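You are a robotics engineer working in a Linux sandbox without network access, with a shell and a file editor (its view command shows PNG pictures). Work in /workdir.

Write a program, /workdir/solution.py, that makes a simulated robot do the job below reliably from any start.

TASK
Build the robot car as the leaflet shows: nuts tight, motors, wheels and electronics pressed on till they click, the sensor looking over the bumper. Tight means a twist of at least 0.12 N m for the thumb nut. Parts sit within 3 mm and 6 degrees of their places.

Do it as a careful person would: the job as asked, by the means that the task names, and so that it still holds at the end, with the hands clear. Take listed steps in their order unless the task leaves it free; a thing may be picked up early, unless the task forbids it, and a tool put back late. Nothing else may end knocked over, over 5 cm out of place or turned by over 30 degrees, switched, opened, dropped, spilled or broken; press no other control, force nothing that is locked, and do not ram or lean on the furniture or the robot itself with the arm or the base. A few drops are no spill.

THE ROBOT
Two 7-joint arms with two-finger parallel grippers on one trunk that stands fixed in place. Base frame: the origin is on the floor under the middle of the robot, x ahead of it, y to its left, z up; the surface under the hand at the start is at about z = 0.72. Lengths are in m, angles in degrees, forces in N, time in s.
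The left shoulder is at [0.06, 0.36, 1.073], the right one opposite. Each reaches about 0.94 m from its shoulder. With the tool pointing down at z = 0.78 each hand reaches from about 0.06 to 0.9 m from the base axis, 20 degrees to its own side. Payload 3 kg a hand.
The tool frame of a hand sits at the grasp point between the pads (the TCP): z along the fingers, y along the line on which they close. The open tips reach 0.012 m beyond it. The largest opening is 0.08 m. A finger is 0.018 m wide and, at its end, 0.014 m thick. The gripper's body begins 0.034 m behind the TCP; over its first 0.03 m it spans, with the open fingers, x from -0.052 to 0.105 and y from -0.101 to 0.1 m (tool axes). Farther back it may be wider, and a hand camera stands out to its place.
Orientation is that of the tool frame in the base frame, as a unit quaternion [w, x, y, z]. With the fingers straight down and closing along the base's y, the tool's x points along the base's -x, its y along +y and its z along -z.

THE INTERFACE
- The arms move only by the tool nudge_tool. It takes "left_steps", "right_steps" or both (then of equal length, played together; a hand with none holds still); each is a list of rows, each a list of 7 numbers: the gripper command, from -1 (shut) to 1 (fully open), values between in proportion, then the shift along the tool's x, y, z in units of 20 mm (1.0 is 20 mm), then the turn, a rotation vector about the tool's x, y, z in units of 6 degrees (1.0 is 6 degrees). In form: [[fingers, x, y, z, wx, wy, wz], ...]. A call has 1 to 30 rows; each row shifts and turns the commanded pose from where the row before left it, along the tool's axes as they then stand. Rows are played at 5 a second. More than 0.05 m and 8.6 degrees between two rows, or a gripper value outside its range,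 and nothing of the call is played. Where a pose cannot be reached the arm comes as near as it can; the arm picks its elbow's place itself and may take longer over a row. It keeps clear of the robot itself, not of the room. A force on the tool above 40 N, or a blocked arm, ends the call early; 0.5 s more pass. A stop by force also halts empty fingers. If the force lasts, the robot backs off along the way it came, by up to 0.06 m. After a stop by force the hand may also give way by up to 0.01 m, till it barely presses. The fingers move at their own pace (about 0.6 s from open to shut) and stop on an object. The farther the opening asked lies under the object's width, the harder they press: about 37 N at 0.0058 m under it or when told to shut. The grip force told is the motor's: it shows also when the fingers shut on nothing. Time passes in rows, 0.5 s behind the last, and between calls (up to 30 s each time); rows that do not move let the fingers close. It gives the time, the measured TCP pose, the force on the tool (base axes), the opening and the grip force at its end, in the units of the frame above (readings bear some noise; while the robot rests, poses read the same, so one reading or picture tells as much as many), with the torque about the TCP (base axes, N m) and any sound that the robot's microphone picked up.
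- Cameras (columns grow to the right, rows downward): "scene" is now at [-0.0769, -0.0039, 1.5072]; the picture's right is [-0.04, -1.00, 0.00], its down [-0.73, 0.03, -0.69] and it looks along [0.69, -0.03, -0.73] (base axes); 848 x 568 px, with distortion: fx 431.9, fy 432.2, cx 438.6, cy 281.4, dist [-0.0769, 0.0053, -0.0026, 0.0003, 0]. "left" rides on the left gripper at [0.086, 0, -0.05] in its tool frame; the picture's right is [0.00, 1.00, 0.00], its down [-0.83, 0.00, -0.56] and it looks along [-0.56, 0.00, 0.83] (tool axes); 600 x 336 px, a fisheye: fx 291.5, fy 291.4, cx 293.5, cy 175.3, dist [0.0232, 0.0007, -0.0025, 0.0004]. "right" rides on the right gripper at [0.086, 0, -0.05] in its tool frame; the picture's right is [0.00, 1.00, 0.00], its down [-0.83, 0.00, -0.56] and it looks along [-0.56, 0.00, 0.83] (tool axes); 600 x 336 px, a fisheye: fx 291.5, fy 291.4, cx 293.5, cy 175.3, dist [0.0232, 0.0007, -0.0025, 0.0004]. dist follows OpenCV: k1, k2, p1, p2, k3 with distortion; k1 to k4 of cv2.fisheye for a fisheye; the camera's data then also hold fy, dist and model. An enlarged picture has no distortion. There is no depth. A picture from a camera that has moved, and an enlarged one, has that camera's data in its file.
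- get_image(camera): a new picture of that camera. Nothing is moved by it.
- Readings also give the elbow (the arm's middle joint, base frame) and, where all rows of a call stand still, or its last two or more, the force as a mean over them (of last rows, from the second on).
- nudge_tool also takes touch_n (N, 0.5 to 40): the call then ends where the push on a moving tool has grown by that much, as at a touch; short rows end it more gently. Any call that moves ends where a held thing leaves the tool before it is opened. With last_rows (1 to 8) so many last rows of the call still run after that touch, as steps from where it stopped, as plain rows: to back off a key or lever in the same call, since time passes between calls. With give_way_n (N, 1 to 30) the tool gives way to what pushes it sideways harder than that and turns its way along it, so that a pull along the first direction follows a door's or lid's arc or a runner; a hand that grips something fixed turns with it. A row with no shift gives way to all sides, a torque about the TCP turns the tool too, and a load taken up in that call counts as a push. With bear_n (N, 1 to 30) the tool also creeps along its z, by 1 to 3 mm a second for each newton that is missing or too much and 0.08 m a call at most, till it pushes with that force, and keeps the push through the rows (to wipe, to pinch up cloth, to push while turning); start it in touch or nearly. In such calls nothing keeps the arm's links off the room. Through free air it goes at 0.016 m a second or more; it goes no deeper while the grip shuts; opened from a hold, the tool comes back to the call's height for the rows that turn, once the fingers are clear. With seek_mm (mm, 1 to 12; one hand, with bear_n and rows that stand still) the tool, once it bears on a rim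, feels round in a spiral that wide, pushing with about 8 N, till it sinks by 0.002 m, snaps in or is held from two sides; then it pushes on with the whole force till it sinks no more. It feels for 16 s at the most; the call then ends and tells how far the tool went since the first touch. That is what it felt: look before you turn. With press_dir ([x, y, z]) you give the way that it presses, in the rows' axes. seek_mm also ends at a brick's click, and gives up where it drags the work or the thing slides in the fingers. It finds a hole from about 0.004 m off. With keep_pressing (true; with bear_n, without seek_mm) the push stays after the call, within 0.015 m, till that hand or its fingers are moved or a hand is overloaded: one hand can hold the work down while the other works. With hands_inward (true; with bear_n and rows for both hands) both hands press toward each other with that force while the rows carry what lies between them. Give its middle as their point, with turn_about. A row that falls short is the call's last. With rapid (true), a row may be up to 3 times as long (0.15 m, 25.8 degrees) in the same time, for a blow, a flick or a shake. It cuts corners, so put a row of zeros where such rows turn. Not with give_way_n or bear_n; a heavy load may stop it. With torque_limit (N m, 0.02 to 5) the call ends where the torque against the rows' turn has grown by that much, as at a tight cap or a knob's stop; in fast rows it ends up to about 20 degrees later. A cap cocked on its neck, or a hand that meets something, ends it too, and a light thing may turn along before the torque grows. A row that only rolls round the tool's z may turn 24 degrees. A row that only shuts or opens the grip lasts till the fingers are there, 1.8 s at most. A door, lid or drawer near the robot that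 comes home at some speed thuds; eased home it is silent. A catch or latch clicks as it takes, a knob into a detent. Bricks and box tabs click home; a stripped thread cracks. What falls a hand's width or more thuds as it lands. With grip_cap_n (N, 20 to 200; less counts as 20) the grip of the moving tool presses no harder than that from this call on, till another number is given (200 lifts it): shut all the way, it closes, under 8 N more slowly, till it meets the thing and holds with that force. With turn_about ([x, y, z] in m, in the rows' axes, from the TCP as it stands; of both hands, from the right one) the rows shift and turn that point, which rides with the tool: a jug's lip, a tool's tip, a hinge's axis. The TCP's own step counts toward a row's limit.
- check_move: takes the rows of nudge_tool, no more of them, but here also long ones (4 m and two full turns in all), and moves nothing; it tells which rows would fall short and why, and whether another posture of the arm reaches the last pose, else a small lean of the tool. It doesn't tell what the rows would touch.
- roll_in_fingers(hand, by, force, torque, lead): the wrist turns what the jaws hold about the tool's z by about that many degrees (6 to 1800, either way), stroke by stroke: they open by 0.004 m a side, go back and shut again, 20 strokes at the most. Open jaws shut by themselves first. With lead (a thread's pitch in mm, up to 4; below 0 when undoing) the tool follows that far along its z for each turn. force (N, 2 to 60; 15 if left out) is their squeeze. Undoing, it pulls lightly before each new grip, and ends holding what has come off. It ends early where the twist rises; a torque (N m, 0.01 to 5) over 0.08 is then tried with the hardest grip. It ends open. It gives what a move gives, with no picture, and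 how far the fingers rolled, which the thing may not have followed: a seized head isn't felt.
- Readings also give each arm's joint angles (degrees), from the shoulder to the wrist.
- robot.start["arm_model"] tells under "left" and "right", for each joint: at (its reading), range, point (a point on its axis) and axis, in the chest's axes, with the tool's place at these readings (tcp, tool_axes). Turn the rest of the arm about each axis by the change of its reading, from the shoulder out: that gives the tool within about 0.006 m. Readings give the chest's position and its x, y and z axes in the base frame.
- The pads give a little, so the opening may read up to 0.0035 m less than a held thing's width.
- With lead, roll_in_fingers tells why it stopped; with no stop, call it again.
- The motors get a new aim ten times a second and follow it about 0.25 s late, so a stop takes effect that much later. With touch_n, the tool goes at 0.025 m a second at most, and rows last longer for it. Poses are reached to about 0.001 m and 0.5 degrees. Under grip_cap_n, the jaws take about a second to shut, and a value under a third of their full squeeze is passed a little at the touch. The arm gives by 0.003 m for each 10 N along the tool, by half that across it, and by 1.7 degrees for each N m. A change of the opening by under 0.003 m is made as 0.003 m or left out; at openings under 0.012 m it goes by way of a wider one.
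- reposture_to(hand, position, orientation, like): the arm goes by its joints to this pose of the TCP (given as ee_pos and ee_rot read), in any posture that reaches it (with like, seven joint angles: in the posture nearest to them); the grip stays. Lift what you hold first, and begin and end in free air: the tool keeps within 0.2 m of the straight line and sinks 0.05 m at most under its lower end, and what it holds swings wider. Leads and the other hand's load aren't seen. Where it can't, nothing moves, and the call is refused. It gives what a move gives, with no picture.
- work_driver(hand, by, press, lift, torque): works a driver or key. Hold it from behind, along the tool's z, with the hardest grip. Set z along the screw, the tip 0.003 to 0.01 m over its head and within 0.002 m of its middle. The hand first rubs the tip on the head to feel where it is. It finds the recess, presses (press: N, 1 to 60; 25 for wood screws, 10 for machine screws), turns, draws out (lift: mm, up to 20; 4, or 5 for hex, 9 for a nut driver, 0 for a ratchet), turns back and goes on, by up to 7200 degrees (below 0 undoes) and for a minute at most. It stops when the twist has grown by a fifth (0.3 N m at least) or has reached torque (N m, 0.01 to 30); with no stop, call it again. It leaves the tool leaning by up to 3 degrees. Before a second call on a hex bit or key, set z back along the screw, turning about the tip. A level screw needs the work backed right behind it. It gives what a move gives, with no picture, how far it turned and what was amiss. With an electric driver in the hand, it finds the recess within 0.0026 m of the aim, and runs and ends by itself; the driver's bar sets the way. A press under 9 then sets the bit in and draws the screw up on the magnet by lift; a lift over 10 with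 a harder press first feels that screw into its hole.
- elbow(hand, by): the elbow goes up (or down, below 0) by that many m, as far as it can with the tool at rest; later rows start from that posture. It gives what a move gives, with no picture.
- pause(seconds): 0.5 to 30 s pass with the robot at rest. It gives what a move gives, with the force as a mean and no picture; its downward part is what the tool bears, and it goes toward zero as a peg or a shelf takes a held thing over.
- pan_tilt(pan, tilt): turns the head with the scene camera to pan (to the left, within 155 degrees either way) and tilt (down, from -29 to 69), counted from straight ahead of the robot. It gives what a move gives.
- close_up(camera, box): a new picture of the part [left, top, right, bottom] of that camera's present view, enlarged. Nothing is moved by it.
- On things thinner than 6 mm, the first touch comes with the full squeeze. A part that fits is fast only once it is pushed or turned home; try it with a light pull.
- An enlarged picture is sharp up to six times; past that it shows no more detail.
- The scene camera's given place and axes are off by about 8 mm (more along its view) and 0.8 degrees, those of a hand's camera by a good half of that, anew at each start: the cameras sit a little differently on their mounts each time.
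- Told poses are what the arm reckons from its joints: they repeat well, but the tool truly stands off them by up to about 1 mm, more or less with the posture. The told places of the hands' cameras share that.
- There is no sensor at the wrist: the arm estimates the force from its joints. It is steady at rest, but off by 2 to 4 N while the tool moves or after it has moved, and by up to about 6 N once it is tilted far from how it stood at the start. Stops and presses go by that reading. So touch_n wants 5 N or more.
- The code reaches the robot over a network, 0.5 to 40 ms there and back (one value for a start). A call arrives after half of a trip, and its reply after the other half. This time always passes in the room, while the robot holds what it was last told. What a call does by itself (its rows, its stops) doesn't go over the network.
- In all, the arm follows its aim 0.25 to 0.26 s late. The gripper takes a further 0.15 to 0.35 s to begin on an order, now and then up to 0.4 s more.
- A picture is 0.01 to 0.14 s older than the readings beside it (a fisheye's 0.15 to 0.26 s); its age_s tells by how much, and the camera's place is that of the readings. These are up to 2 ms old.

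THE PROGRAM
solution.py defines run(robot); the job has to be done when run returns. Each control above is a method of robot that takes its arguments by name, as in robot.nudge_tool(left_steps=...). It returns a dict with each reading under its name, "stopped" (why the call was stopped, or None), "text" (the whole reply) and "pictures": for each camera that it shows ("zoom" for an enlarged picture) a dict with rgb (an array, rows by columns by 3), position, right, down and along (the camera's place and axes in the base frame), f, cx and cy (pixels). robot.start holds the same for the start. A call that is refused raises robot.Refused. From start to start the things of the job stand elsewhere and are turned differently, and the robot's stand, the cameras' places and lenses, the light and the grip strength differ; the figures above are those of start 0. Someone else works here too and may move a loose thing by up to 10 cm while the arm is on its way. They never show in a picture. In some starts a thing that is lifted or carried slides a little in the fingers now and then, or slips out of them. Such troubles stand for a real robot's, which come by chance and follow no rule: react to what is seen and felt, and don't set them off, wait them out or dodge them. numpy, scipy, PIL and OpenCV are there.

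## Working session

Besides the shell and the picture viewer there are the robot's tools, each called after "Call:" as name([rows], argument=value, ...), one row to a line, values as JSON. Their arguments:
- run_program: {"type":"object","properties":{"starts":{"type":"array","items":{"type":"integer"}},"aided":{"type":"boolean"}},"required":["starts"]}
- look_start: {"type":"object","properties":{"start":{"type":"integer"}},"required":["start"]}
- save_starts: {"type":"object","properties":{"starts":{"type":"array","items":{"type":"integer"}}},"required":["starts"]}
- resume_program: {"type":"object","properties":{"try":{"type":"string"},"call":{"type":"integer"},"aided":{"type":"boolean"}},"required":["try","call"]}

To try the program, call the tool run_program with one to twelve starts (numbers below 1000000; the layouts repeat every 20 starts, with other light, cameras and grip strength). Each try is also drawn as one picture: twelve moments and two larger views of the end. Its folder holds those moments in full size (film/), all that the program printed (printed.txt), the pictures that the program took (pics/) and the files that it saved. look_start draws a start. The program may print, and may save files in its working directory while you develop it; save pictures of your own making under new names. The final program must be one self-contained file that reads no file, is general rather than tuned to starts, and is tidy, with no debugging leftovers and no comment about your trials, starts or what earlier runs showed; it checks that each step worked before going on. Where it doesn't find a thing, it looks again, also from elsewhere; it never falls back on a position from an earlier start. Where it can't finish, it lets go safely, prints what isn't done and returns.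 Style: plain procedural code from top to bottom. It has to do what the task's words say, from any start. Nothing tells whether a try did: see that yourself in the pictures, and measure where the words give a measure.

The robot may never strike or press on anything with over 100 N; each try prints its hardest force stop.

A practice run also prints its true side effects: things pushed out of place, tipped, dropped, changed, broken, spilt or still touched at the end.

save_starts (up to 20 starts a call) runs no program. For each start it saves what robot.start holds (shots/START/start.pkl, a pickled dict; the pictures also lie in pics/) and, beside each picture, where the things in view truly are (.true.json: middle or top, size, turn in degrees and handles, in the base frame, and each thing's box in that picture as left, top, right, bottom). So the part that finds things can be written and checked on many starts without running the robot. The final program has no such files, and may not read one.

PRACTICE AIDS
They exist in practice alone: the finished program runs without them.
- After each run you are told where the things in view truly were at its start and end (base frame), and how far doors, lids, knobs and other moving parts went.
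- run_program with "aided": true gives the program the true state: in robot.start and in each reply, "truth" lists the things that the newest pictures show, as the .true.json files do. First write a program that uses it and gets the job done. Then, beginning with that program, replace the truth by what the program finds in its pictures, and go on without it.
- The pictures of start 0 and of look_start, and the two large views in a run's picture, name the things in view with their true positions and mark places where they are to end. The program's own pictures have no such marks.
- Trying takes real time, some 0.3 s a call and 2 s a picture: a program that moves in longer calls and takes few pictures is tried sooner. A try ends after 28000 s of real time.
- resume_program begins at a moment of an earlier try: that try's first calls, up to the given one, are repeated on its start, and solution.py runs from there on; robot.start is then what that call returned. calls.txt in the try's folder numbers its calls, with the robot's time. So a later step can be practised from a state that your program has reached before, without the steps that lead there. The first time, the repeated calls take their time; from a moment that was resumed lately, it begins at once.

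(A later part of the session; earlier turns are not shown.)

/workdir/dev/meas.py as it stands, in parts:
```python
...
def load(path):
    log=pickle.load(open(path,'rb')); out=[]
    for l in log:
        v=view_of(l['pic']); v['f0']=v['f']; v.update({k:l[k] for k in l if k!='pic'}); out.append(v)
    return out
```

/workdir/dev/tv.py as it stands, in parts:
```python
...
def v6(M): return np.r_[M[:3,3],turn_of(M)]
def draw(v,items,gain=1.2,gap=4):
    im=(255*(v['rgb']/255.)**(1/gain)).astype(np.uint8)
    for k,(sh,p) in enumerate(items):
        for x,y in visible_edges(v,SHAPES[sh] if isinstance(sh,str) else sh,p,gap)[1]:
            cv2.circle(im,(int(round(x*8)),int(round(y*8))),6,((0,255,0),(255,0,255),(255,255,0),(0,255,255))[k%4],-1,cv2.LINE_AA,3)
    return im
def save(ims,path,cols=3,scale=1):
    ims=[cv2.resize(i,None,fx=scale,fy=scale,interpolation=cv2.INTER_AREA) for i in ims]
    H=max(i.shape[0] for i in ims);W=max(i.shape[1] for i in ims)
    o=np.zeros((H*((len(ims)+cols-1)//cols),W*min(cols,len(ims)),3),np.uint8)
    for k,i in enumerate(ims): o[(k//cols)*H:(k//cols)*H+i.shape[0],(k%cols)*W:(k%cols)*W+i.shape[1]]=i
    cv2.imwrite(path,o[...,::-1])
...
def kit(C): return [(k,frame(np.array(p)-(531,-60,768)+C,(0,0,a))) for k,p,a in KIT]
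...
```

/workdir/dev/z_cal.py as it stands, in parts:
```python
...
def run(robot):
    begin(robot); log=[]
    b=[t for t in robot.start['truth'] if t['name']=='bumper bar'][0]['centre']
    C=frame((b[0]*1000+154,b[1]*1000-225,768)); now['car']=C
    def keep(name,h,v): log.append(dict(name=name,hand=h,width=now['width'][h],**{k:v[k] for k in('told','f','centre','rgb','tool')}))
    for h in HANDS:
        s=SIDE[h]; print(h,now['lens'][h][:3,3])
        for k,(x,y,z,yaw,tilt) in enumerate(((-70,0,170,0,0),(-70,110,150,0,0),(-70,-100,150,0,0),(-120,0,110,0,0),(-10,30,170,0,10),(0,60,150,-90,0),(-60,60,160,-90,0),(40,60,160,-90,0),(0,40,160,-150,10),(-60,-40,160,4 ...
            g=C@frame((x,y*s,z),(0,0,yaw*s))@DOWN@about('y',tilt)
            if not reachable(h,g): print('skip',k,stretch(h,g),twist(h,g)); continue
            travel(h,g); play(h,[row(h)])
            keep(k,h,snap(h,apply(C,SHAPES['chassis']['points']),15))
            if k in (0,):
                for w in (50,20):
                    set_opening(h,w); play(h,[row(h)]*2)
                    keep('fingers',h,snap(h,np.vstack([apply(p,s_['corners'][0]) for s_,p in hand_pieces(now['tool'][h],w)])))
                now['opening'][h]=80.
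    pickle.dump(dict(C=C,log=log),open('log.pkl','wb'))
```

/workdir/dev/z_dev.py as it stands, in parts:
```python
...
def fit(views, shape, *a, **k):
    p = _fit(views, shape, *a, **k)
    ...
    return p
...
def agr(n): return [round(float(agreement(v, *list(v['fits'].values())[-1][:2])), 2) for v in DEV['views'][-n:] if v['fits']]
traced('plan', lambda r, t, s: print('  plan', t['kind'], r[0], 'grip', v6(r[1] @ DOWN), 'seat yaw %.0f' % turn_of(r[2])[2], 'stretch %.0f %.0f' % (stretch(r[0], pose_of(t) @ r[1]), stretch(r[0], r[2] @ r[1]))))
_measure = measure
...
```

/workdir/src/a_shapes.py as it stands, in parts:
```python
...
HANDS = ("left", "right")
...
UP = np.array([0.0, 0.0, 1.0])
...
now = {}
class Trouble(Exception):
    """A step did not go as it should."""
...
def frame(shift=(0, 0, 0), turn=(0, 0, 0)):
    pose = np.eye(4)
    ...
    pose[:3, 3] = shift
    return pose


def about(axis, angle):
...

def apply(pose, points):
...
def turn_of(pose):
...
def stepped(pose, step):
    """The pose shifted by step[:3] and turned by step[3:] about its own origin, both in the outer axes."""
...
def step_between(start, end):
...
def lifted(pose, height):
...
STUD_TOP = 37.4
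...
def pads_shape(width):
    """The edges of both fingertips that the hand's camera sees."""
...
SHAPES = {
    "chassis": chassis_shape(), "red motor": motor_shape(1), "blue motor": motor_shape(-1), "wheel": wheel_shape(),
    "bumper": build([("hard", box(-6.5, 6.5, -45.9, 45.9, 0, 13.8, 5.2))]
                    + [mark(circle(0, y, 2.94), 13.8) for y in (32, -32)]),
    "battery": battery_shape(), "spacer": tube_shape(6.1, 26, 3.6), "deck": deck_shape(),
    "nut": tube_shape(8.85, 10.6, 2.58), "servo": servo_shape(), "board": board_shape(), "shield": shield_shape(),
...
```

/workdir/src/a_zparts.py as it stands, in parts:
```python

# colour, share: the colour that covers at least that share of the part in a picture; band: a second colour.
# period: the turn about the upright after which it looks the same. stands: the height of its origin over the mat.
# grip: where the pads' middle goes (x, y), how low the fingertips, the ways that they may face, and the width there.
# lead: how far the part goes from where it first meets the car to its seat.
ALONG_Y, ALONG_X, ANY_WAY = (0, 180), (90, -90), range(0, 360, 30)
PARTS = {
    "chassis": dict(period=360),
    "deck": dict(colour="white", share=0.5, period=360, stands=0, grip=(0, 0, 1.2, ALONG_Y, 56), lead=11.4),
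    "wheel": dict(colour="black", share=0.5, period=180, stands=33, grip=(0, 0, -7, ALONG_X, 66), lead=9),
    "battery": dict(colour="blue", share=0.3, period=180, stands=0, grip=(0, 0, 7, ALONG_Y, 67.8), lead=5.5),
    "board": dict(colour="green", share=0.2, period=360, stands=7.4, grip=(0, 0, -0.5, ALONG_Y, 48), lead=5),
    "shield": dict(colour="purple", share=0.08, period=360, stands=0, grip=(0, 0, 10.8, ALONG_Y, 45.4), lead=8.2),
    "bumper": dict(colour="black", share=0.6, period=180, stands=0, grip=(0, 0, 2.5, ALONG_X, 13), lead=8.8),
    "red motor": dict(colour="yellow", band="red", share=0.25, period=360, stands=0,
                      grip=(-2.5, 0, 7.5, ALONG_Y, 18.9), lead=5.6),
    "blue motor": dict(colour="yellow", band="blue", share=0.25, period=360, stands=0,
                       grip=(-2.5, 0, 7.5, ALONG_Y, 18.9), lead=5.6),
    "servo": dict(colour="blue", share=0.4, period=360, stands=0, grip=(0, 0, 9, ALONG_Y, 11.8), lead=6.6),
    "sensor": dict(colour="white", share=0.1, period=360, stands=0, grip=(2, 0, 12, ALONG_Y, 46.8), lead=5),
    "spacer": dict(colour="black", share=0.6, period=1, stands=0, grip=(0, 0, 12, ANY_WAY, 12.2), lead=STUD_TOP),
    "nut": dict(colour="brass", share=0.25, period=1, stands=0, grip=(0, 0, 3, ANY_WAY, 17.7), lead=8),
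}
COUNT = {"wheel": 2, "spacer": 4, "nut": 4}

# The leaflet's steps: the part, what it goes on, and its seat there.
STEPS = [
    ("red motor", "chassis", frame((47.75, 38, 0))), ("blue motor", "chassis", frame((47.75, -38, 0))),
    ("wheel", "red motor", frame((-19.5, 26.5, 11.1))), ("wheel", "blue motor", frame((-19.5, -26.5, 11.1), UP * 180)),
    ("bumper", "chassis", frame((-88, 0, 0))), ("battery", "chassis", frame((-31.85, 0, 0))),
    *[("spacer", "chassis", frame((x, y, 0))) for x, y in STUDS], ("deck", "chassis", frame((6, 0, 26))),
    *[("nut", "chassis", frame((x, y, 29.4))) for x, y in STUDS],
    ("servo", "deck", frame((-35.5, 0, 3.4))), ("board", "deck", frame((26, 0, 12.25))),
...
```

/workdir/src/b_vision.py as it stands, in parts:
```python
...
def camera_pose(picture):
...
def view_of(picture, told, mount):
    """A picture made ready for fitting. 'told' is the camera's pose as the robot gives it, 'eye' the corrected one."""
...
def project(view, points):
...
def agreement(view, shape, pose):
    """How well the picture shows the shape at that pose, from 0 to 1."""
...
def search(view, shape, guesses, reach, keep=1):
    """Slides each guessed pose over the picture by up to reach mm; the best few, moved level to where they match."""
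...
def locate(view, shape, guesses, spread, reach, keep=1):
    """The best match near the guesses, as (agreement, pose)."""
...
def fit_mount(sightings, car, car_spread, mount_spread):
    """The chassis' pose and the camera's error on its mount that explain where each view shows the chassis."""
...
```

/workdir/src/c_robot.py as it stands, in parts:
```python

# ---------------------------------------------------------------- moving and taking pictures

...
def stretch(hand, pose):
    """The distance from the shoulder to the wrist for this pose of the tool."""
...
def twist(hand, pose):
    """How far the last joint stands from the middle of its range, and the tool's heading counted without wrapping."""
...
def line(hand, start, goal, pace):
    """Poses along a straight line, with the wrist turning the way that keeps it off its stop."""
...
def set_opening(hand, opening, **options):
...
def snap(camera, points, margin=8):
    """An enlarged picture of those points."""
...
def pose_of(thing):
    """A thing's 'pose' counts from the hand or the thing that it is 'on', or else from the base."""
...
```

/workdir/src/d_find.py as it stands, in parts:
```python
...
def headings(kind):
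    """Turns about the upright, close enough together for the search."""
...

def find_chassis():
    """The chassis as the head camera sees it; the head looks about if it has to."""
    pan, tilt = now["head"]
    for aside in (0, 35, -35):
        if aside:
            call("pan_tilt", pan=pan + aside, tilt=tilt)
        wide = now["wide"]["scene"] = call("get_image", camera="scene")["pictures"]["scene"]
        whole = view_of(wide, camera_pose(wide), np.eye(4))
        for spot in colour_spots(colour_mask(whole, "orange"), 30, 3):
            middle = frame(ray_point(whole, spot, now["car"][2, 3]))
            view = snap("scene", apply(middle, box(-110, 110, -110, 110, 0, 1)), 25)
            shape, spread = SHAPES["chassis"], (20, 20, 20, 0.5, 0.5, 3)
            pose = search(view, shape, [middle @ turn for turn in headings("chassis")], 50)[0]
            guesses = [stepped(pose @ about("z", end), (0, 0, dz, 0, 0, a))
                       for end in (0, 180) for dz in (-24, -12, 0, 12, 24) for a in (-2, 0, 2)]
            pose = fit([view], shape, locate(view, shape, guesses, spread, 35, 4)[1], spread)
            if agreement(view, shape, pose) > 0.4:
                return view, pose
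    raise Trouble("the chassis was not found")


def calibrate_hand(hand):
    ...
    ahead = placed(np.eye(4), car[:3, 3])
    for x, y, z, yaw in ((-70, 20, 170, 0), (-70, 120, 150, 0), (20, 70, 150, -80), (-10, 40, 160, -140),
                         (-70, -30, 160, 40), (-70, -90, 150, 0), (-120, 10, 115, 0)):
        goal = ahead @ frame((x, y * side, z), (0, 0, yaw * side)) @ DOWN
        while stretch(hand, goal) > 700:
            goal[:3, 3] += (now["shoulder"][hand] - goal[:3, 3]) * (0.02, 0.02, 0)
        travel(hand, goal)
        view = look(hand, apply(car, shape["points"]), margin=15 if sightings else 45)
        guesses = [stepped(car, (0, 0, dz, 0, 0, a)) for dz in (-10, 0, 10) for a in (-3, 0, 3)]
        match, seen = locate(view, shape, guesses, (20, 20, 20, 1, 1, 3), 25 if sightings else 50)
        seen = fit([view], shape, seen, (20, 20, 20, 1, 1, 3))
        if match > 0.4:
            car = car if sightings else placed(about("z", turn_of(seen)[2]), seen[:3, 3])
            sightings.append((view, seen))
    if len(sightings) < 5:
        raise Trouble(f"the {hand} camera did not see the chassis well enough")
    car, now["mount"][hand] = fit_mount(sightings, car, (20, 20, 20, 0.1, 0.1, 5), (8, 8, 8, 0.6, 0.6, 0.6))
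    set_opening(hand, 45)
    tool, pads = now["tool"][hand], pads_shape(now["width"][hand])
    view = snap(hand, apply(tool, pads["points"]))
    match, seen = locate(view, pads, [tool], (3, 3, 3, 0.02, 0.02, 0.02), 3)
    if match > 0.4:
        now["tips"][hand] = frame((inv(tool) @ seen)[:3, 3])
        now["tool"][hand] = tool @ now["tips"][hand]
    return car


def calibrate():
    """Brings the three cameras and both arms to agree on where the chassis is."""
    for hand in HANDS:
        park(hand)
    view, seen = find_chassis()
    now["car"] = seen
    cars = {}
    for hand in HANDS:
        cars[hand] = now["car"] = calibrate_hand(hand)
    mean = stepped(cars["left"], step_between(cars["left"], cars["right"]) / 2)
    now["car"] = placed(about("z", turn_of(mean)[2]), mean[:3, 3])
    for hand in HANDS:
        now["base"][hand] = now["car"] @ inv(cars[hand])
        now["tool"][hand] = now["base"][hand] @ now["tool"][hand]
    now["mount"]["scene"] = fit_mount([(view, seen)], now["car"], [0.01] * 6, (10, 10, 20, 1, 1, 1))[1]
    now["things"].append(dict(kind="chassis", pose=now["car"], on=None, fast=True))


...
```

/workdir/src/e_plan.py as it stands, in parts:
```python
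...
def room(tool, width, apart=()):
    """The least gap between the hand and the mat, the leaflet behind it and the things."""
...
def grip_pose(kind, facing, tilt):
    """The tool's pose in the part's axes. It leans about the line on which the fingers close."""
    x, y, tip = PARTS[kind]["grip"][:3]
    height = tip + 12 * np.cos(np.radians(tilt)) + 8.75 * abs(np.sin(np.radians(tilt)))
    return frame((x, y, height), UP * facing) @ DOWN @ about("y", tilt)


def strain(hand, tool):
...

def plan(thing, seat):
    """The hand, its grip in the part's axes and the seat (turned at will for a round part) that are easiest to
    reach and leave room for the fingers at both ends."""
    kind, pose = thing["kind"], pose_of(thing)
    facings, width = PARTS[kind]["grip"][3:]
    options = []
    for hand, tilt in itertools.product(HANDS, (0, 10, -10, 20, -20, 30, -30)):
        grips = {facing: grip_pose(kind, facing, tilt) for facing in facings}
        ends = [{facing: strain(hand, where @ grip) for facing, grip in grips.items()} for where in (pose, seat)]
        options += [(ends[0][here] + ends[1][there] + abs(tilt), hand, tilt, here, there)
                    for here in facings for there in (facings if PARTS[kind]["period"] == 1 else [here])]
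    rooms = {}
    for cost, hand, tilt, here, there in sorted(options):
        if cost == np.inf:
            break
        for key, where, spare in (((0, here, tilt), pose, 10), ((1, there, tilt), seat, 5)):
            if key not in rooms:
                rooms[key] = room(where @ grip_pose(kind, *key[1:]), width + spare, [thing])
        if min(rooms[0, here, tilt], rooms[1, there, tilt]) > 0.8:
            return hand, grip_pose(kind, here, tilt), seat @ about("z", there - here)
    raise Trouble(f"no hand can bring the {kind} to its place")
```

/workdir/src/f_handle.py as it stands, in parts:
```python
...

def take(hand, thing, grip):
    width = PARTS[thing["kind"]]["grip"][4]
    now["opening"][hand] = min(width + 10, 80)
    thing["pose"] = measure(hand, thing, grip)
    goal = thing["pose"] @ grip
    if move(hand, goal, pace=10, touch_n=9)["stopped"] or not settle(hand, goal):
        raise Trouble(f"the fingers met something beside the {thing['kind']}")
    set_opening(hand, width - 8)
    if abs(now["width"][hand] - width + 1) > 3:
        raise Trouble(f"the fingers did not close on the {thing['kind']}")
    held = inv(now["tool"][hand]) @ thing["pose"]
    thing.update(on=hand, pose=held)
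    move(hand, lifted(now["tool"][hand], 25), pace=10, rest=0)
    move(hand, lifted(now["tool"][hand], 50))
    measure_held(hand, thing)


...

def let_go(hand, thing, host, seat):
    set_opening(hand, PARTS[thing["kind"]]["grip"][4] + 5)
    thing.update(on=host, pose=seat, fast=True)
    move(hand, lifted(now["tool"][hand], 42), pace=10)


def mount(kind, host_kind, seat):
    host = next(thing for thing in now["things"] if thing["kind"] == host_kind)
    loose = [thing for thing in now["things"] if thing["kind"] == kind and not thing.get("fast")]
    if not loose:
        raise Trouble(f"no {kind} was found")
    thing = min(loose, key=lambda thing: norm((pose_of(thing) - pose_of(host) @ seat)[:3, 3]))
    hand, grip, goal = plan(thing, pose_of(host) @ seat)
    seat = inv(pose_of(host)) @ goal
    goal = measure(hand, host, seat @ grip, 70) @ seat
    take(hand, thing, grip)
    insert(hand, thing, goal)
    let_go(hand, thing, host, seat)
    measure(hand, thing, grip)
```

View /tmp/a.png

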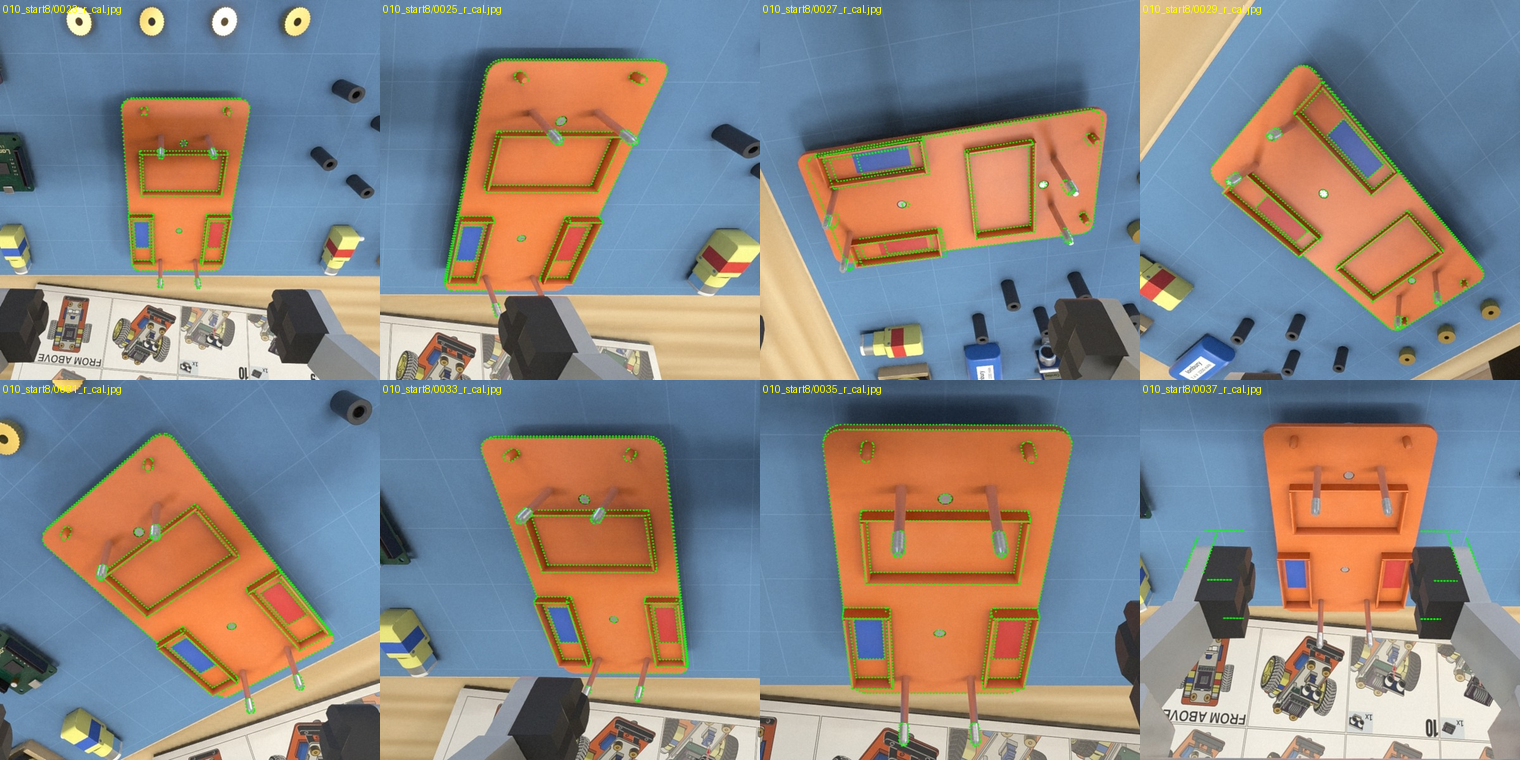

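```bash
cd /workdir; python - <<'E'
p='/workdir/src/d_find.py'; s=open(p).read()
i=s.index('    set_opening(hand, 45)'); j=s.index('def calibrate():')
s=s[:i]+'''    car, now["mount"][hand] = fit_mount(sightings, car, (20, 20, 20, 0.1, 0.1, 5), (8, 8, 8, 0.6, 0.6, 0.6))
    return lifted(car, calibrate_fingers(hand))


def calibrate_fingers(hand):
    """Learns where the fingers are. Upright views leave the camera's height on the hand open, so that is taken from
    the fingers too. Returns by how much it raised the camera."""
    for opening in (45, 30, 60):
        set_opening(hand, opening)
        tool, pads = now["tool"][hand], pads_shape(now["width"][hand])
        view = snap(hand, apply(tool, pads["points"]), 14)
        guesses = [tool @ frame((0, 0, z)) for z in np.arange(-18, 18.1, 1.5)]
        match, seen = locate(view, pads, guesses, (3, 3, 3, 0.02, 0.02, 0.02), 2.5, 4)
        if match > 0.4:
            x, y, z = (inv(tool) @ seen)[:3, 3]
            now["tips"][hand] = frame((x, y, 0))
            now["tool"][hand] = tool @ now["tips"][hand]
            now["mount"][hand] = inv(now["lens"][hand]) @ frame((0, 0, -z)) @ now["lens"][hand] @ now["mount"][hand]
            return z
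    raise Trouble(f"the {hand} camera did not see its fingers")


'''+s[j:]
s=s.replace('''    car, now["mount"][hand] = fit_mount(sightings, car, (20, 20, 20, 0.1, 0.1, 5), (8, 8, 8, 0.6, 0.6, 0.6))
    car, now''','    car, now')
open(p,'w').write(s)
E
cat > /tmp/t8.py <<'E'
exec(open('/workdir/dev/tv.py').read())
S=pickle.load(open('runs/010_start8/state_0.pkl','rb')); now.update(S['now'])
t=[t for t in now['things'] if t['kind']=='red motor'][0]
seat=now['car']@STEPS[0][2]
for where in (pose_of(t),seat):
  for f in (0,180):
    g=where@grip_pose('red motor',f,0); print(strain('left',g),stretch('left',g),twist('left',g),room(g,28,[t]))
print(now['shoulder'])
# finger finder on run 009 with wrong heights
for f in sorted(glob.glob('runs/009_*/log.pkl')):
    D=pickle.load(open(f,'rb')); C=D['C']; s=f[5:16]
    for h in HANDS:
        sg=[]
        for l in D['log']:
            if l['hand']==h and l['name'] in (0,1,2,3,5,6,7,9):
                v=view_of(dict(rgb=l['rgb'],f=l['f'],cx=l['centre'][0],cy=l['centre'][1]),l['told'],np.eye(4))
                m,p=locate(v,SHAPES['chassis'],[stepped(C,(0,0,dz,0,0,0)) for dz in (-10,0,10)],(20,20,20,1,1,3),25); sg.append((v,fit([v],SHAPES['chassis'],p,(20,20,20,1,1,3))))
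        for dz in (0,9):
            car,mount=fit_mount(sg,lifted(C,dz),(20,20,.1,.1,.1,5),(8,8,8,.6,.6,.6))
            for l in [l for l in D['log'] if l['hand']==h and l['name']=='fingers'][:1]:
                v=view_of(dict(rgb=l['rgb'],f=l['f'],cx=l['centre'][0],cy=l['centre'][1]),l['told'],mount); tool=l['tool']
                m,seen=locate(v,pads_shape(l['width']),[tool@frame((0,0,z)) for z in np.arange(-18,18.1,1.5)],(3,3,3,.02,.02,.02),2.5,4)
                d=(inv(tool)@seen)[:3,3]; s+=f' | {m:.2f} {d[:2]} z {car[2,3]+d[2]:.2f}'
    print(s)
E
python /tmp/t8.py
```

```text
4.406122293607247 519.4759516318414 (np.float64(68.66497953010861), np.float64(0.5302196878668752)) -12.437930597240914
5.686223521800731 519.4759516318414 (np.float64(-111.3350204698914), np.float64(-179.46978031213314)) -12.437930597240914
6.2672044664796225 559.1580126576011 (np.float64(81.63260614289084), np.float64(0.15282229213215714)) 2.1499999999999915
6.769248097906172 559.1580126576011 (np.float64(-98.36739385710916), np.float64(-179.84717770786784)) 2.149999999999995
{'left': array([  60. ,  360.1, 1073.1]), 'right': array([  60. , -359.9, 1073.1])}
009_start22 | 0.73 [ 0.63 -0.39] z 769.15 | 0.73 [ 0.64 -0.39] z 769.13 | 0.70 [-0.82 -0.05] z 768.63 | 0.70 [-0.82 -0.06] z 768.63
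009_start39 | 0.74 [-1.88 -0.61] z 773.07 | 0.74 [-1.88 -0.62] z 773.07 | 0.70 [-0.47 -0.25] z 768.09 | 0.70 [-0.45 -0.25] z 768.10
009_start44 | 0.73 [-1.71  0.69] z 768.90 | 0.73 [-1.67  0.69] z 768.91 | 0.69 [-0.14  0.85] z 767.92 | 0.69 [-0.11  0.83] z 767.90
009_start46 | 0.71 [-1.16 -0.16] z 768.57 | 0.71 [-1.14 -0.17] z 768.58 | 0.76 [0.28 0.75] z 767.37 | 0.76 [0.29 0.73] z 767.40
009_start48 | 0.75 [-1.05 -0.56] z 768.22 | 0.75 [-1.05 -0.6 ] z 768.21 | 0.62 [-0.29  0.82] z 768.24 | 0.62 [-0.28  0.8 ] z 768.24
009_start57 | 0.65 [0.15 1.15] z 768.40 | 0.65 [0.14 1.14] z 768.39 | 0.73 [-0.26 -0.85] z 768.38 | 0.73 [-0.24 -0.83] z 768.39
```

```bash
cd /workdir; cat > /tmp/t8.py <<'E'
exec(open('/workdir/dev/tv.py').read())
ims=[]
for f in ['runs/009_start39/log.pkl','runs/009_start22/log.pkl']:
    D=pickle.load(open(f,'rb')); C=D['C']; s=f[5:16]
    for h in HANDS[:1]:
        sg=[]
        for l in D['log']:
            if l['hand']==h and l['name'] !='fingers':
                v=view_of(dict(rgb=l['rgb'],f=l['f'],cx=l['centre'][0],cy=l['centre'][1]),l['told'],np.eye(4))
                m,p=locate(v,SHAPES['chassis'],[stepped(C,(0,0,dz,0,0,0)) for dz in (-10,0,10)],(20,20,20,1,1,3),25); sg.append((v,fit([v],SHAPES['chassis'],p,(20,20,20,1,1,3))))
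        car,mount=fit_mount(sg,C,(20,20,20,.1,.1,5),(8,8,8,.6,.6,.6)); print('all views, free z',v6(car),v6(mount))
        car,mount=fit_mount(sg,C,(20,20,.1,.1,.1,5),(8,8,8,.6,.6,.6))
        for l in [l for l in D['log'] if l['hand']==h and l['name']=='fingers']:
            v=view_of(dict(rgb=l['rgb'],f=l['f'],cx=l['centre'][0],cy=l['centre'][1]),l['told'],mount); tool=l['tool']; P=pads_shape(l['width'])
            R=[(agreement(v,P,p),p) for p in [fit([v],P,q,(3,3,3,.02,.02,.02)) for q in search(v,P,[tool@frame((0,0,z)) for z in np.arange(-18,18.1,1.5)],2.5,8)]]
            print([(round(float(m),2),(inv(tool)@p)[:3,3]) for m,p in R])
            ims.append(draw(v,[(P,max(R,key=lambda r:r[0])[1]),(P,tool)],1.8))
save(ims,'/tmp/a.png',2)
E
python /tmp/t8.py
```

```text
all views, free z [580.23  -9.63 765.48  -0.14  -0.32   0.29] [ 0.76  7.24  7.31 -0.35  0.15  0.05]
[(0.75, array([-0.66,  0.17,  1.97])), (0.75, array([-0.66,  0.17,  1.97])), (0.75, array([-0.66,  0.17,  1.97])), (0.21, array([-10.54,  -0.06,   8.59])), (0.75, array([-0.66,  0.17,  1.97])), (0.4, array([-10.53,  -0.05,  10.14])), (0.53, array([ 3.8 ,  2.63, -0.46])), (0.37, array([ 8.03,  0.37, -4.16]))]
[(0.7, array([-0.35,  0.15,  1.75])), (0.7, array([-0.35,  0.15,  1.75])), (0.7, array([-0.36,  0.15,  1.75])), (0.69, array([-0.35,  0.15,  1.74])), (0.69, array([-0.34,  0.15,  1.74])), (0.7, array([-0.36,  0.15,  1.76])), (0.7, array([-0.36,  0.15,  1.76])), (0.69, array([-0.34,  0.15,  1.74]))]
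all views, free z [579.85 -10.63 769.58  -0.01   0.12  -0.09] [ 2.36  0.77 -8.46 -0.19 -0.16 -0.22]
[(0.73, array([ 0.72, -0.28,  0.96])), (0.73, array([ 0.72, -0.28,  0.96])), (0.73, array([ 0.72, -0.28,  0.96])), (0.46, array([ 5.87, -2.46, -2.5 ])), (0.73, array([ 0.71, -0.28,  0.97])), (0.45, array([ 5.91, -2.47, -3.39])), (0.5, array([-4.74,  2.06,  5.32])), (0.5, array([-4.79,  2.04,  5.35]))]
[(0.68, array([ 0.78, -0.22,  0.91])), (0.68, array([ 0.78, -0.22,  0.91])), (0.68, array([ 0.77, -0.22,  0.92])), (0.68, array([ 0.79, -0.22,  0.9 ])), (0.68, array([ 0.77, -0.22,  0.92])), (0.68, array([ 0.76, -0.22,  0.92])), (0.68, array([ 0.79, -0.22,  0.9 ])), (0.51, array([ 0.73, -0.21,  3.77]))]
```

View /tmp/a.png

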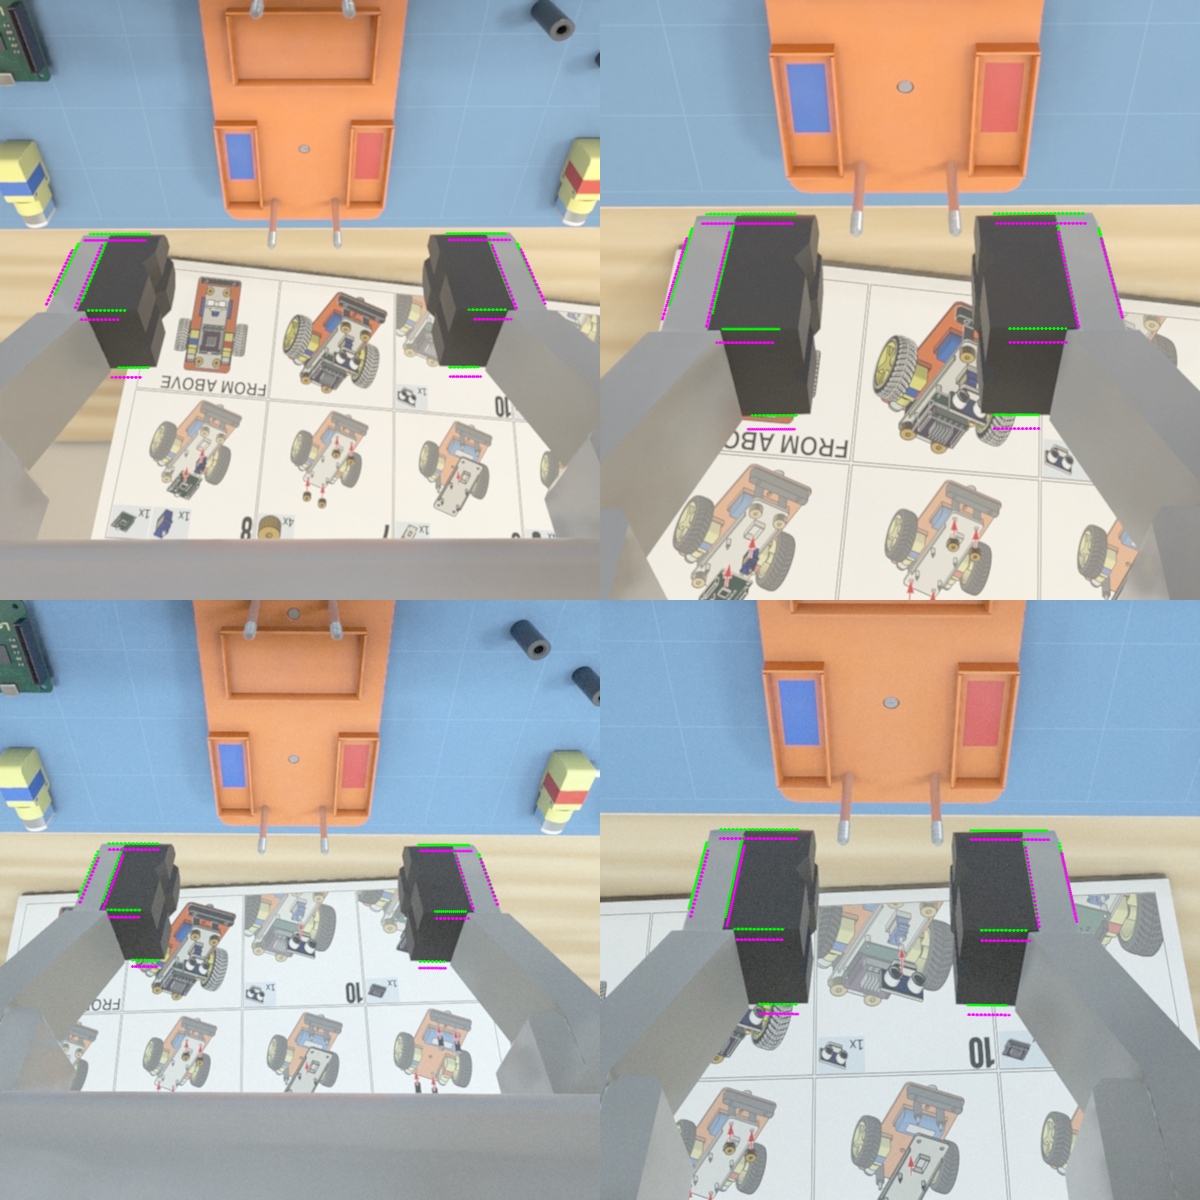

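```bash
cd /workdir; cat > /tmp/t8.py <<'E'
exec(open('/workdir/dev/tv.py').read())
ALL={}
for f in sorted(glob.glob('runs/009_*/log.pkl')):
    D=pickle.load(open(f,'rb')); C=D['C']
    for h in HANDS:
        sg=[]
        for l in D['log']:
            if l['hand']==h and l['name'] !='fingers':
                v=view_of(dict(rgb=l['rgb'],f=l['f'],cx=l['centre'][0],cy=l['centre'][1]),l['told'],np.eye(4)); v['name']=l['name']
                m,p=locate(v,SHAPES['chassis'],[stepped(C,(0,0,dz,0,0,0)) for dz in (-10,0,10)],(20,20,20,1,1,3),25); sg.append((v,fit([v],SHAPES['chassis'],p,(20,20,20,1,1,3))))
        if '39' in f and h=='left':
            car,mount=fit_mount(sg,C,(20,20,.1,.1,.1,5),(8,8,8,.6,.6,.6)); print(v6(car),v6(mount))
            for v,p in sg:
                a=agreement(v,SHAPES['chassis'],p); w=dict(v,eye=v['told']@mount); q=w['eye']@inv(v['eye'])@p
                q2=fit([w],SHAPES['chassis'],q,(20,20,20,1,1,3))
                print(v['name'],'%.2f'%a,step_between(car,q),step_between(car,q2),'%.2f'%agreement(w,SHAPES['chassis'],q2))
E
python /tmp/t8.py
```

```text
[580.53  -9.55 766.73  -0.16  -0.26   0.28] [ 0.86  8.14  6.17 -0.26  0.16  0.05]
0 0.43 [-5.87 -1.51  9.93  0.69 -1.72  0.47] [-5.88 -1.52  9.95  0.76 -1.75  0.49] 0.43
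1 0.52 [-5.12  3.89  7.37  2.84 -0.47  0.52] [-5.02  3.7   7.37  3.14 -0.62  0.78] 0.53
2 0.34 [-10.65  -7.62  11.92  -1.96   0.95   0.59] [-9.42 -7.38 11.4  -1.72  1.18  0.75] 0.38
3 0.72 [ 1.07  0.07 -0.18  0.16  0.22 -0.01] [ 1.07  0.07 -0.18  0.16  0.22 -0.01] 0.72
4 0.74 [ 0.83 -0.01 -0.27  0.25  0.3  -0.07] [ 0.96  0.   -0.13  0.27  0.49 -0.09] 0.74
5 0.48 [-0.23  4.7   7.65  1.87  0.44 -0.11] [-0.18  4.46  7.19  1.78  0.36 -0.05] 0.48
6 0.52 [-2.08  3.97  6.77  1.55 -0.32  0.39] [-1.07  2.28  4.08  0.73 -0.19  0.41] 0.58
7 0.38 [ 2.58  4.37  5.52 -0.96 -0.92  0.72] [ 1.67  3.31  4.13 -1.12 -0.93  0.82] 0.41
8 0.76 [-0.6  -0.21  0.14 -0.1  -0.06  0.  ] [-0.6  -0.21  0.15 -0.11 -0.07  0.01] 0.76
9 0.42 [-1.57 -4.41  9.11 -1.64 -1.32 -1.17] [-0.65 -3.53  7.64 -1.59 -1.87 -1.77] 0.46
10 0.73 [ 0.07 -0.01 -0.12  0.3   0.11 -0.06] [ 0.07 -0.01 -0.12  0.3   0.11 -0.06] 0.73
11 0.19 [-26.86  -0.82  12.97  -0.01  -0.43  -0.53] [-26.83  -0.82  12.96  -0.04  -0.43  -0.53] 0.19
```

```bash
cd /workdir; python - <<'E'
p='/workdir/src/d_find.py'; s=open(p).read()
s=s.replace('''def find_chassis():''','''def sight_chassis(view, guess, reach):
    """The chassis near the guess in a picture whose camera may be well off its told place, as (agreement, pose)."""
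    shape, spread = SHAPES["chassis"], (20, 20, 20, 1, 1, 3)
    for depth, turns in ((6, (-3, 0, 3)), (2, (0,))):
        flat = frame(guess[:3, 3], UP * turn_of(guess)[2])
        guesses = [stepped(flat, (0, 0, k * depth, 0, 0, turn)) for k in range(-4, 5) for turn in turns]
        guess = fit([view], shape, locate(view, shape, guesses, spread, reach, 3)[1], spread)
    return agreement(view, shape, guess), guess


def find_chassis():''')
i=s.index('            shape, spread = SHAPES["chassis"], (20, 20, 20, 0.5, 0.5, 3)'); j=s.index('                return view, pose')
s=s[:i]+'''            rough = search(view, SHAPES["chassis"], [middle @ turn for turn in headings("chassis")], 50)[0]
            match, pose = max((sight_chassis(view, rough @ about("z", end), 35) for end in (0, 180)), key=lambda f: f[0])
            if match > 0.4:
'''+s[j:]
i=s.index('        guesses = [stepped(car, (0, 0, dz, 0, 0, a))'); j=s.index('        if match > 0.4:\n            car = car if')
s=s[:i]+'        match, seen = sight_chassis(view, car, 30 if sightings else 50)\n'+s[j:]
open(p,'w').write(s)

p='/workdir/src/a_zparts.py'; s=open(p).read()
i=s.index('# colour, share'); j=s.index('COUNT =')
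s=s[:i]+'''# colour, share: the colour that covers at least that share of the part in a picture; band: a second colour.
# period: the turn about the upright after which it looks the same. stands: the height of its origin over the mat.
# pads: where the pads' middle goes (x, y) and how low the fingertips. widths: the part's width there for each way that
# the tool may face. lead: how far the part goes from where it first meets the car to its seat.
def facings(along_x=None, along_y=None):
    return {facing: width for facing, width in ((0, along_y), (180, along_y), (90, along_x), (-90, along_x)) if width}


def all_round(width):
    return {facing: width for facing in range(0, 360, 15)}


MOTOR = dict(colour="yellow", share=0.25, period=360, stands=0, pads=(0.1, 0, 7), widths=facings(61.2, 18.9), lead=5.6)
PARTS = {
    "chassis": dict(period=360),
    "deck": dict(colour="white", share=0.5, period=360, stands=0, pads=(0, 0, 1.2), widths=facings(None, 56), lead=11.4),
    "wheel": dict(colour="black", share=0.5, period=180, stands=33, pads=(0, 0, -7), widths=facings(66), lead=9),
    "battery": dict(colour="blue", share=0.3, period=180, stands=0, pads=(0, 0, 7), widths=facings(37.4, 67.8), lead=5.5),
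    "board": dict(colour="green", share=0.2, period=360, stands=7.4, pads=(0, 0, -0.5), widths=facings(None, 48), lead=5),
    "shield": dict(colour="purple", share=0.08, period=360, stands=0, pads=(0, 0, 10.8), widths=facings(None, 45.4),
                   lead=8.2),
    "bumper": dict(colour="black", share=0.6, period=180, stands=0, pads=(0, 0, 2.5), widths=facings(13), lead=8.8),
    "red motor": dict(MOTOR, band="red"),
    "blue motor": dict(MOTOR, band="blue"),
    "servo": dict(colour="blue", share=0.4, period=360, stands=0, pads=(0, 0, 9), widths=facings(None, 11.8), lead=6.6),
    "sensor": dict(colour="white", share=0.1, period=360, stands=0, pads=(2, 0, 12), widths=facings(None, 46.8), lead=5),
    "spacer": dict(colour="black", share=0.6, period=1, stands=0, pads=(0, 0, 12), widths=all_round(12.2),
                   lead=STUD_TOP),
    "nut": dict(colour="brass", share=0.25, period=1, stands=0, pads=(0, 0, 3), widths=all_round(17.7), lead=8),
}
'''+s[j:]
open(p,'w').write(s)

p='/workdir/src/e_plan.py'; s=open(p).read()
s=s.replace('PARTS[kind]["grip"][:3]','PARTS[kind]["pads"]')
i=s.index('def plan(')
s=s[:i]+'''def plan(thing, seat):
    """The hand, its grip in the part's axes, the width there and the seat (turned at will for a round part) that are
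    easiest to reach and leave room for the fingers at both ends."""
    kind, pose, options, rooms = thing["kind"], pose_of(thing), [], {}
    widths = PARTS[kind]["widths"]
    for hand, tilt in itertools.product(HANDS, (0, 10, -10, 20, -20, 30, -30)):
        grips = {facing: grip_pose(kind, facing, tilt) for facing in widths}
        ends = [{facing: strain(hand, where @ grip) for facing, grip in grips.items()} for where in (pose, seat)]
        options += [(ends[0][here] + ends[1][there] + abs(tilt), hand, tilt, here, there)
                    for here in widths for there in (widths if PARTS[kind]["period"] == 1 else [here])]
    for _, hand, tilt, here, there in sorted(option for option in options if option[0] < np.inf):
        for key, where, spare in (((0, here, tilt), pose, 10), ((1, there, tilt), seat, 5)):
            if key not in rooms:
                rooms[key] = room(where @ grip_pose(kind, *key[1:]), widths[here] + spare, [thing])
        if min(rooms[0, here, tilt], rooms[1, there, tilt]) > 0.8:
            return hand, grip_pose(kind, here, tilt), widths[here], seat @ about("z", there - here)
    raise Trouble(f"no hand can bring the {kind} to its place")
'''
open(p,'w').write(s)

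p='/workdir/src/f_handle.py'; s=open(p).read()
s=s.replace('''def take(hand, thing, grip):
    width = PARTS[thing["kind"]]["grip"][4]
''','''def take(hand, thing, grip, width):
''').replace('def let_go(hand, thing, host, seat):','def let_go(hand, thing, host, seat, width):').replace('PARTS[thing["kind"]]["grip"][4] + 5','width + 5')
s=s.replace('hand, grip, goal = plan','hand, grip, width, goal = plan').replace('take(hand, thing, grip)\n','take(hand, thing, grip, width)\n').replace('let_go(hand, thing, host, seat)\n','let_go(hand, thing, host, seat, width)\n')
open(p,'w').write(s)
p='/workdir/dev/z_dev.py'; s=open(p).read()
s=s.replace("turn_of(r[2])[2]","turn_of(r[3])[2]").replace("r[2] @ r[1]","r[3] @ r[1]")
open(p,'w').write(s)
E
cat > /tmp/t8.py <<'E'
exec(open('/workdir/dev/tv.py').read())
for f in sorted(glob.glob('runs/009_*/log.pkl')):
    D=pickle.load(open(f,'rb')); C=D['C']; s=f[5:16]; t0=time.time()
    for h in HANDS:
        sg=[];ms=[]
        for l in D['log']:
            if l['hand']==h and l['name'] in (0,1,2,3,5,6,7,9):
                v=view_of(dict(rgb=l['rgb'],f=l['f'],cx=l['centre'][0],cy=l['centre'][1]),l['told'],np.eye(4))
                m,p=sight_chassis(v,C,30); sg.append((v,p)); ms.append(m)
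        car,mount=fit_mount(sg,C,(20,20,20,.1,.1,5),(8,8,8,.6,.6,.6))
        for l in [l for l in D['log'] if l['hand']==h and l['name']=='fingers'][:1]:
            v=view_of(dict(rgb=l['rgb'],f=l['f'],cx=l['centre'][0],cy=l['centre'][1]),l['told'],mount); tool=l['tool']
            m,seen=locate(v,pads_shape(l['width']),[tool@frame((0,0,z)) for z in np.arange(-18,18.1,1.5)],(3,3,3,.02,.02,.02),2.5,4)
            d=(inv(tool)@seen)[:3,3]; s+=f' | {min(ms):.2f} {m:.2f} {d[:2]} z {car[2,3]+d[2]:.2f}'
    print(s,round(time.time()-t0))
for f in sorted(glob.glob('runs/008_*/log.pkl')):
    D=pickle.load(open(f,'rb')); L=D['log']; C=frame(D['C']); l=[l for l in L if l['name']=='cal'][0]; v=view_of(l['pic'],camera_pose(l['pic']),np.eye(4))
    rough=search(v,SHAPES['chassis'],[C@t for t in headings('chassis')],50)[0]
    print([(round(float(m),2),step_between(C,p).round(1)) for m,p in [sight_chassis(v,rough@about('z',e),35) for e in (0,180)]])
E
cat > /tmp/tp.py <<'E'
exec(open('/workdir/dev/tv.py').read())
now['shoulder']={'left':np.array([60,360,1073.]),'right':np.array([60,-360,1073.])}
for c in ((531,-60),(531,40),(581,-160),(631,-110),(681,-60),(681,40),(681,-160),(731,-110),(731,40),(731,-160)):
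    C=frame((*c,768)); now['car']=C; t0=time.time()
    now['things']=[dict(kind='chassis',pose=C,on=None,fast=True)]+[dict(kind=k,pose=p,on=None) for k,p in kit(C[:3,3])]; s=str(c)
    for kind,hk,seat in STEPS:
        host=next(t for t in now['things'] if t['kind']==hk)
        th=min([t for t in now['things'] if t['kind']==kind and not t.get('fast')],key=lambda t:norm((pose_of(t)-pose_of(host)@seat)[:3,3]))
        try:
            h,g,w,goal=plan(th,pose_of(host)@seat); tilt=np.degrees(np.arcsin(g[2,0])); 
            s+=f" {kind[:3]}:{h[0]}{np.degrees(np.arctan2(-g[0,1],g[1,1])):.0f}"+(f"/{tilt:.0f}" if abs(tilt)>1 else '')
        except Trouble: s+=f' {kind[:3]}:NONE'
        th.update(on=host,pose=seat,fast=True)
    print(s,f'{time.time()-t0:.0f}s')
E
python /tmp/t8.py & python /tmp/tp.py > /tmp/tp.txt; wait; cat /tmp/tp.txt
```

```text
009_start22 | 0.64 0.73 [ 0.64 -0.4 ] z 769.16 | 0.60 0.70 [-0.79  0.01] z 768.67 17
009_start39 | 0.70 0.77 [0.25 0.7 ] z 768.55 | 0.70 0.70 [-0.45 -0.31] z 768.07 17
009_start44 | 0.71 0.73 [-1.66  0.69] z 768.91 | 0.60 0.69 [0.65 0.65] z 767.83 19
009_start46 | 0.72 0.71 [-1.15 -0.16] z 768.58 | 0.67 0.76 [0.28 0.77] z 767.34 15
009_start48 | 0.73 0.75 [-1.06 -0.53] z 768.23 | 0.60 0.62 [-0.28  0.78] z 768.25 16
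009_start57 | 0.66 0.65 [0.81 0.9 ] z 768.81 | 0.71 0.73 [-0.27 -0.86] z 768.38 16
[(0.69, array([ -5.6, -15.2,  -7.1,   0.3,   0.1,  -0.9])), (0.32, array([ -3.2, -15.3,  -9.3,  -0. ,  -0.1, 178.9]))]
[(0.73, array([ -1.1,  -0.5, -16.9,   0.2,   0.4,  -0.1])), (0.32, array([  4. ,  -1. , -22.1,  -0.1,  -0.2, 179.8]))]
[(0.73, array([-16.2,   3. ,  21.8,  -0.1,   0. ,   0.7])), (0.31, array([ -13.5,    2.9,   18.5,    0.5,   -0.1, -179.3]))]
[(0.77, array([12. , -7.3, 13.7, -0.2, -0.9, -0.3])), (0.35, array([ 13.9,  -7.4,  12. ,  -1.6,   0.6, 179.4]))]
[(0.72, array([-2.3, -9.9,  2.8, -0.2,  0.2, -0.2])), (0.28, array([ -1.9,  -9.9,   2.3,   0.3,   0.3, 179.8]))]
[(0.71, array([-3.3, -2.6,  8.3, -0.1, -0.1, -0. ])), (0.32, array([ -0.8,  -2.5,   5.2,  -0.7,   0.3, 179.9]))]
[(0.75, array([-8. ,  4.2, -6.5,  0.2,  0.4,  0.3])), (0.29, array([ -21.4,    4.5,   10.5,    0.9,    0.4, -179.7]))]
[(0.7, array([-10.4,  12. , -31.2,   0.4,   1.2,   0.4])), (0.32, array([  -5.4,   12. ,  -33.4,    1.2,    0.4, -179.7]))]
(531, -60) red:NONE blu:NONE whe:NONE whe:NONE bum:l-90 bat:l-90 spa:l-75 spa:l-75 spa:l-90 spa:l-75 dec:r-0 nut:r120 nut:r60 nut:r90 nut:r75 ser:l-0 boa:r-0 shi:r-0 sen:l180 2s
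(531, 40) red:NONE blu:NONE whe:NONE whe:NONE bum:l-90 bat:l-90 spa:l-75 spa:l-60 spa:l-75 spa:l-60 dec:r-0 nut:l-60 nut:l-120 nut:l-75 nut:r90 ser:l-0 boa:r-0 shi:r-0 sen:l180 2s
(581, -160) red:NONE blu:NONE whe:NONE whe:NONE bum:r90 bat:r90 spa:r75 spa:r75 spa:r90 spa:r90 dec:r-0 nut:r120 nut:r60 nut:r90 nut:r60 ser:r-0 boa:r-0 shi:r-0 sen:r-0 2s
(631, -110) red:NONE blu:NONE whe:NONE whe:NONE bum:l-90 bat:l-90 spa:r75 spa:r75 spa:r90 spa:r90 dec:r-0 nut:r120 nut:r60 nut:r90 nut:r60 ser:l-0 boa:r-0 shi:r-0 sen:r-0 2s
(681, -60) red:NONE blu:NONE whe:NONE whe:NONE bum:l-90 bat:l-90 spa:r75 spa:r90 spa:l-75 spa:l-75 dec:r-0 nut:r120 nut:r60 nut:r90 nut:r75 ser:l-0 boa:r-0 shi:r-0 sen:l180 2s
(681, 40) red:NONE blu:NONE whe:NONE whe:NONE bum:l-90 bat:l-90 spa:l-60 spa:l-60 spa:l-60 spa:l-60 dec:r-0 nut:l-60 nut:l-120 nut:l-75 nut:r75 ser:l-0 boa:r-0 shi:l-0 sen:l180 2s
(681, -160) red:NONE blu:NONE whe:NONE whe:NONE bum:r90 bat:r90 spa:r75 spa:r75 spa:r75 spa:r75 dec:r-0 nut:r30 nut:r60 nut:r90 nut:r60 ser:r-0 boa:r-0 shi:r-0 sen:r-0 2s
(731, -110) red:NONE blu:NONE whe:NONE whe:NONE bum:r90 bat:l-90 spa:r75 spa:r45/-10 spa:r75 spa:r75 dec:r-0 nut:r30 nut:r60 nut:r90 nut:r60 ser:l-0 boa:r-0 shi:r-0 sen:r-0 2s
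(731, 40) red:NONE blu:NONE whe:NONE whe:NONE bum:l-90 bat:l-90 spa:l-60/-10 spa:NONE spa:l-60 spa:l-60 dec:r-0 nut:l-60/-10 nut:l-120/-10 nut:l-75 nut:r75 ser:l-0 boa:r-0/-10 shi:l-0 sen:l180 2s
(731, -160) red:NONE blu:NONE whe:NONE whe:NONE bum:r90 bat:r90/-10 spa:r75 spa:r75/-10 spa:r75 spa:r75 dec:r-0 nut:r30 nut:r60 nut:r90 nut:r60 ser:r-0 boa:r-0 shi:r-0 sen:r-0 1s
```

```bash
cd /workdir; cat > /tmp/t9.py <<'E'
exec(open('/workdir/dev/tv.py').read())
import json
ims=[]
for s in range(20):
    S=pickle.load(open(f'shots/{s}/start.pkl','rb')); P=S['pictures']['scene']
    T=json.load(open(f'shots/{s}/pics/000_scene.true.json'))['things']
    b=[t for t in T if t['name']=='bumper bar'][0]['centre']; C=frame((b[0]*1000+154,b[1]*1000-225,768))
    K=np.array([[P['f'],0,P['cx']],[0,P['fy'],P['cy']],[0,0,1]]); und=cv2.undistort(P['rgb'],K,np.array(P['dist']))
    v=view_of(dict(P,rgb=und),camera_pose(P),np.eye(4))
    # align by true boxes
    def res(x):
        w=dict(v,eye=v['told']@frame(x[:3],x[3:])); r=[]
        for t in T:
            if t['name'] in('thumb nut','deck spacer','battery pack','bumper bar','car wheel'):
                bx=t['box']; c=cv2.undistortPoints(np.array([[[(bx[0]+bx[2])/2,(bx[1]+bx[3])/2]]],float),K,np.array(P['dist']),P=K)[0,0]
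                r+=list(project(w,np.array(t['centre'])*1000)-c)
        return np.r_[r,x/np.array([8,8,12,.8,.8,.8])*.5]
    x=least_squares(res,np.zeros(6),loss='soft_l1').x; v['eye']=v['told']@frame(x[:3],x[3:])
    X,Y=np.meshgrid(np.arange(330,50,-2.),np.arange(360,-360,-2.),indexing='ij')
    pix=project(v,apply(C,np.dstack([X,Y,X*0-48]).reshape(-1,3))).reshape(*X.shape,2).astype(np.float32)
    im=cv2.remap(und,pix,None,cv2.INTER_CUBIC)
    for xx in (150,200,250): cv2.line(im,(0,(330-xx)//2),(359,(330-xx)//2),(255,0,0),1)
    cv2.putText(im,str(s),(3,14),0,.5,(255,255,0),1); ims.append(im)
save(ims,'/tmp/a.png',4)
E
python /tmp/t9.py
```

```text
(no output)
```

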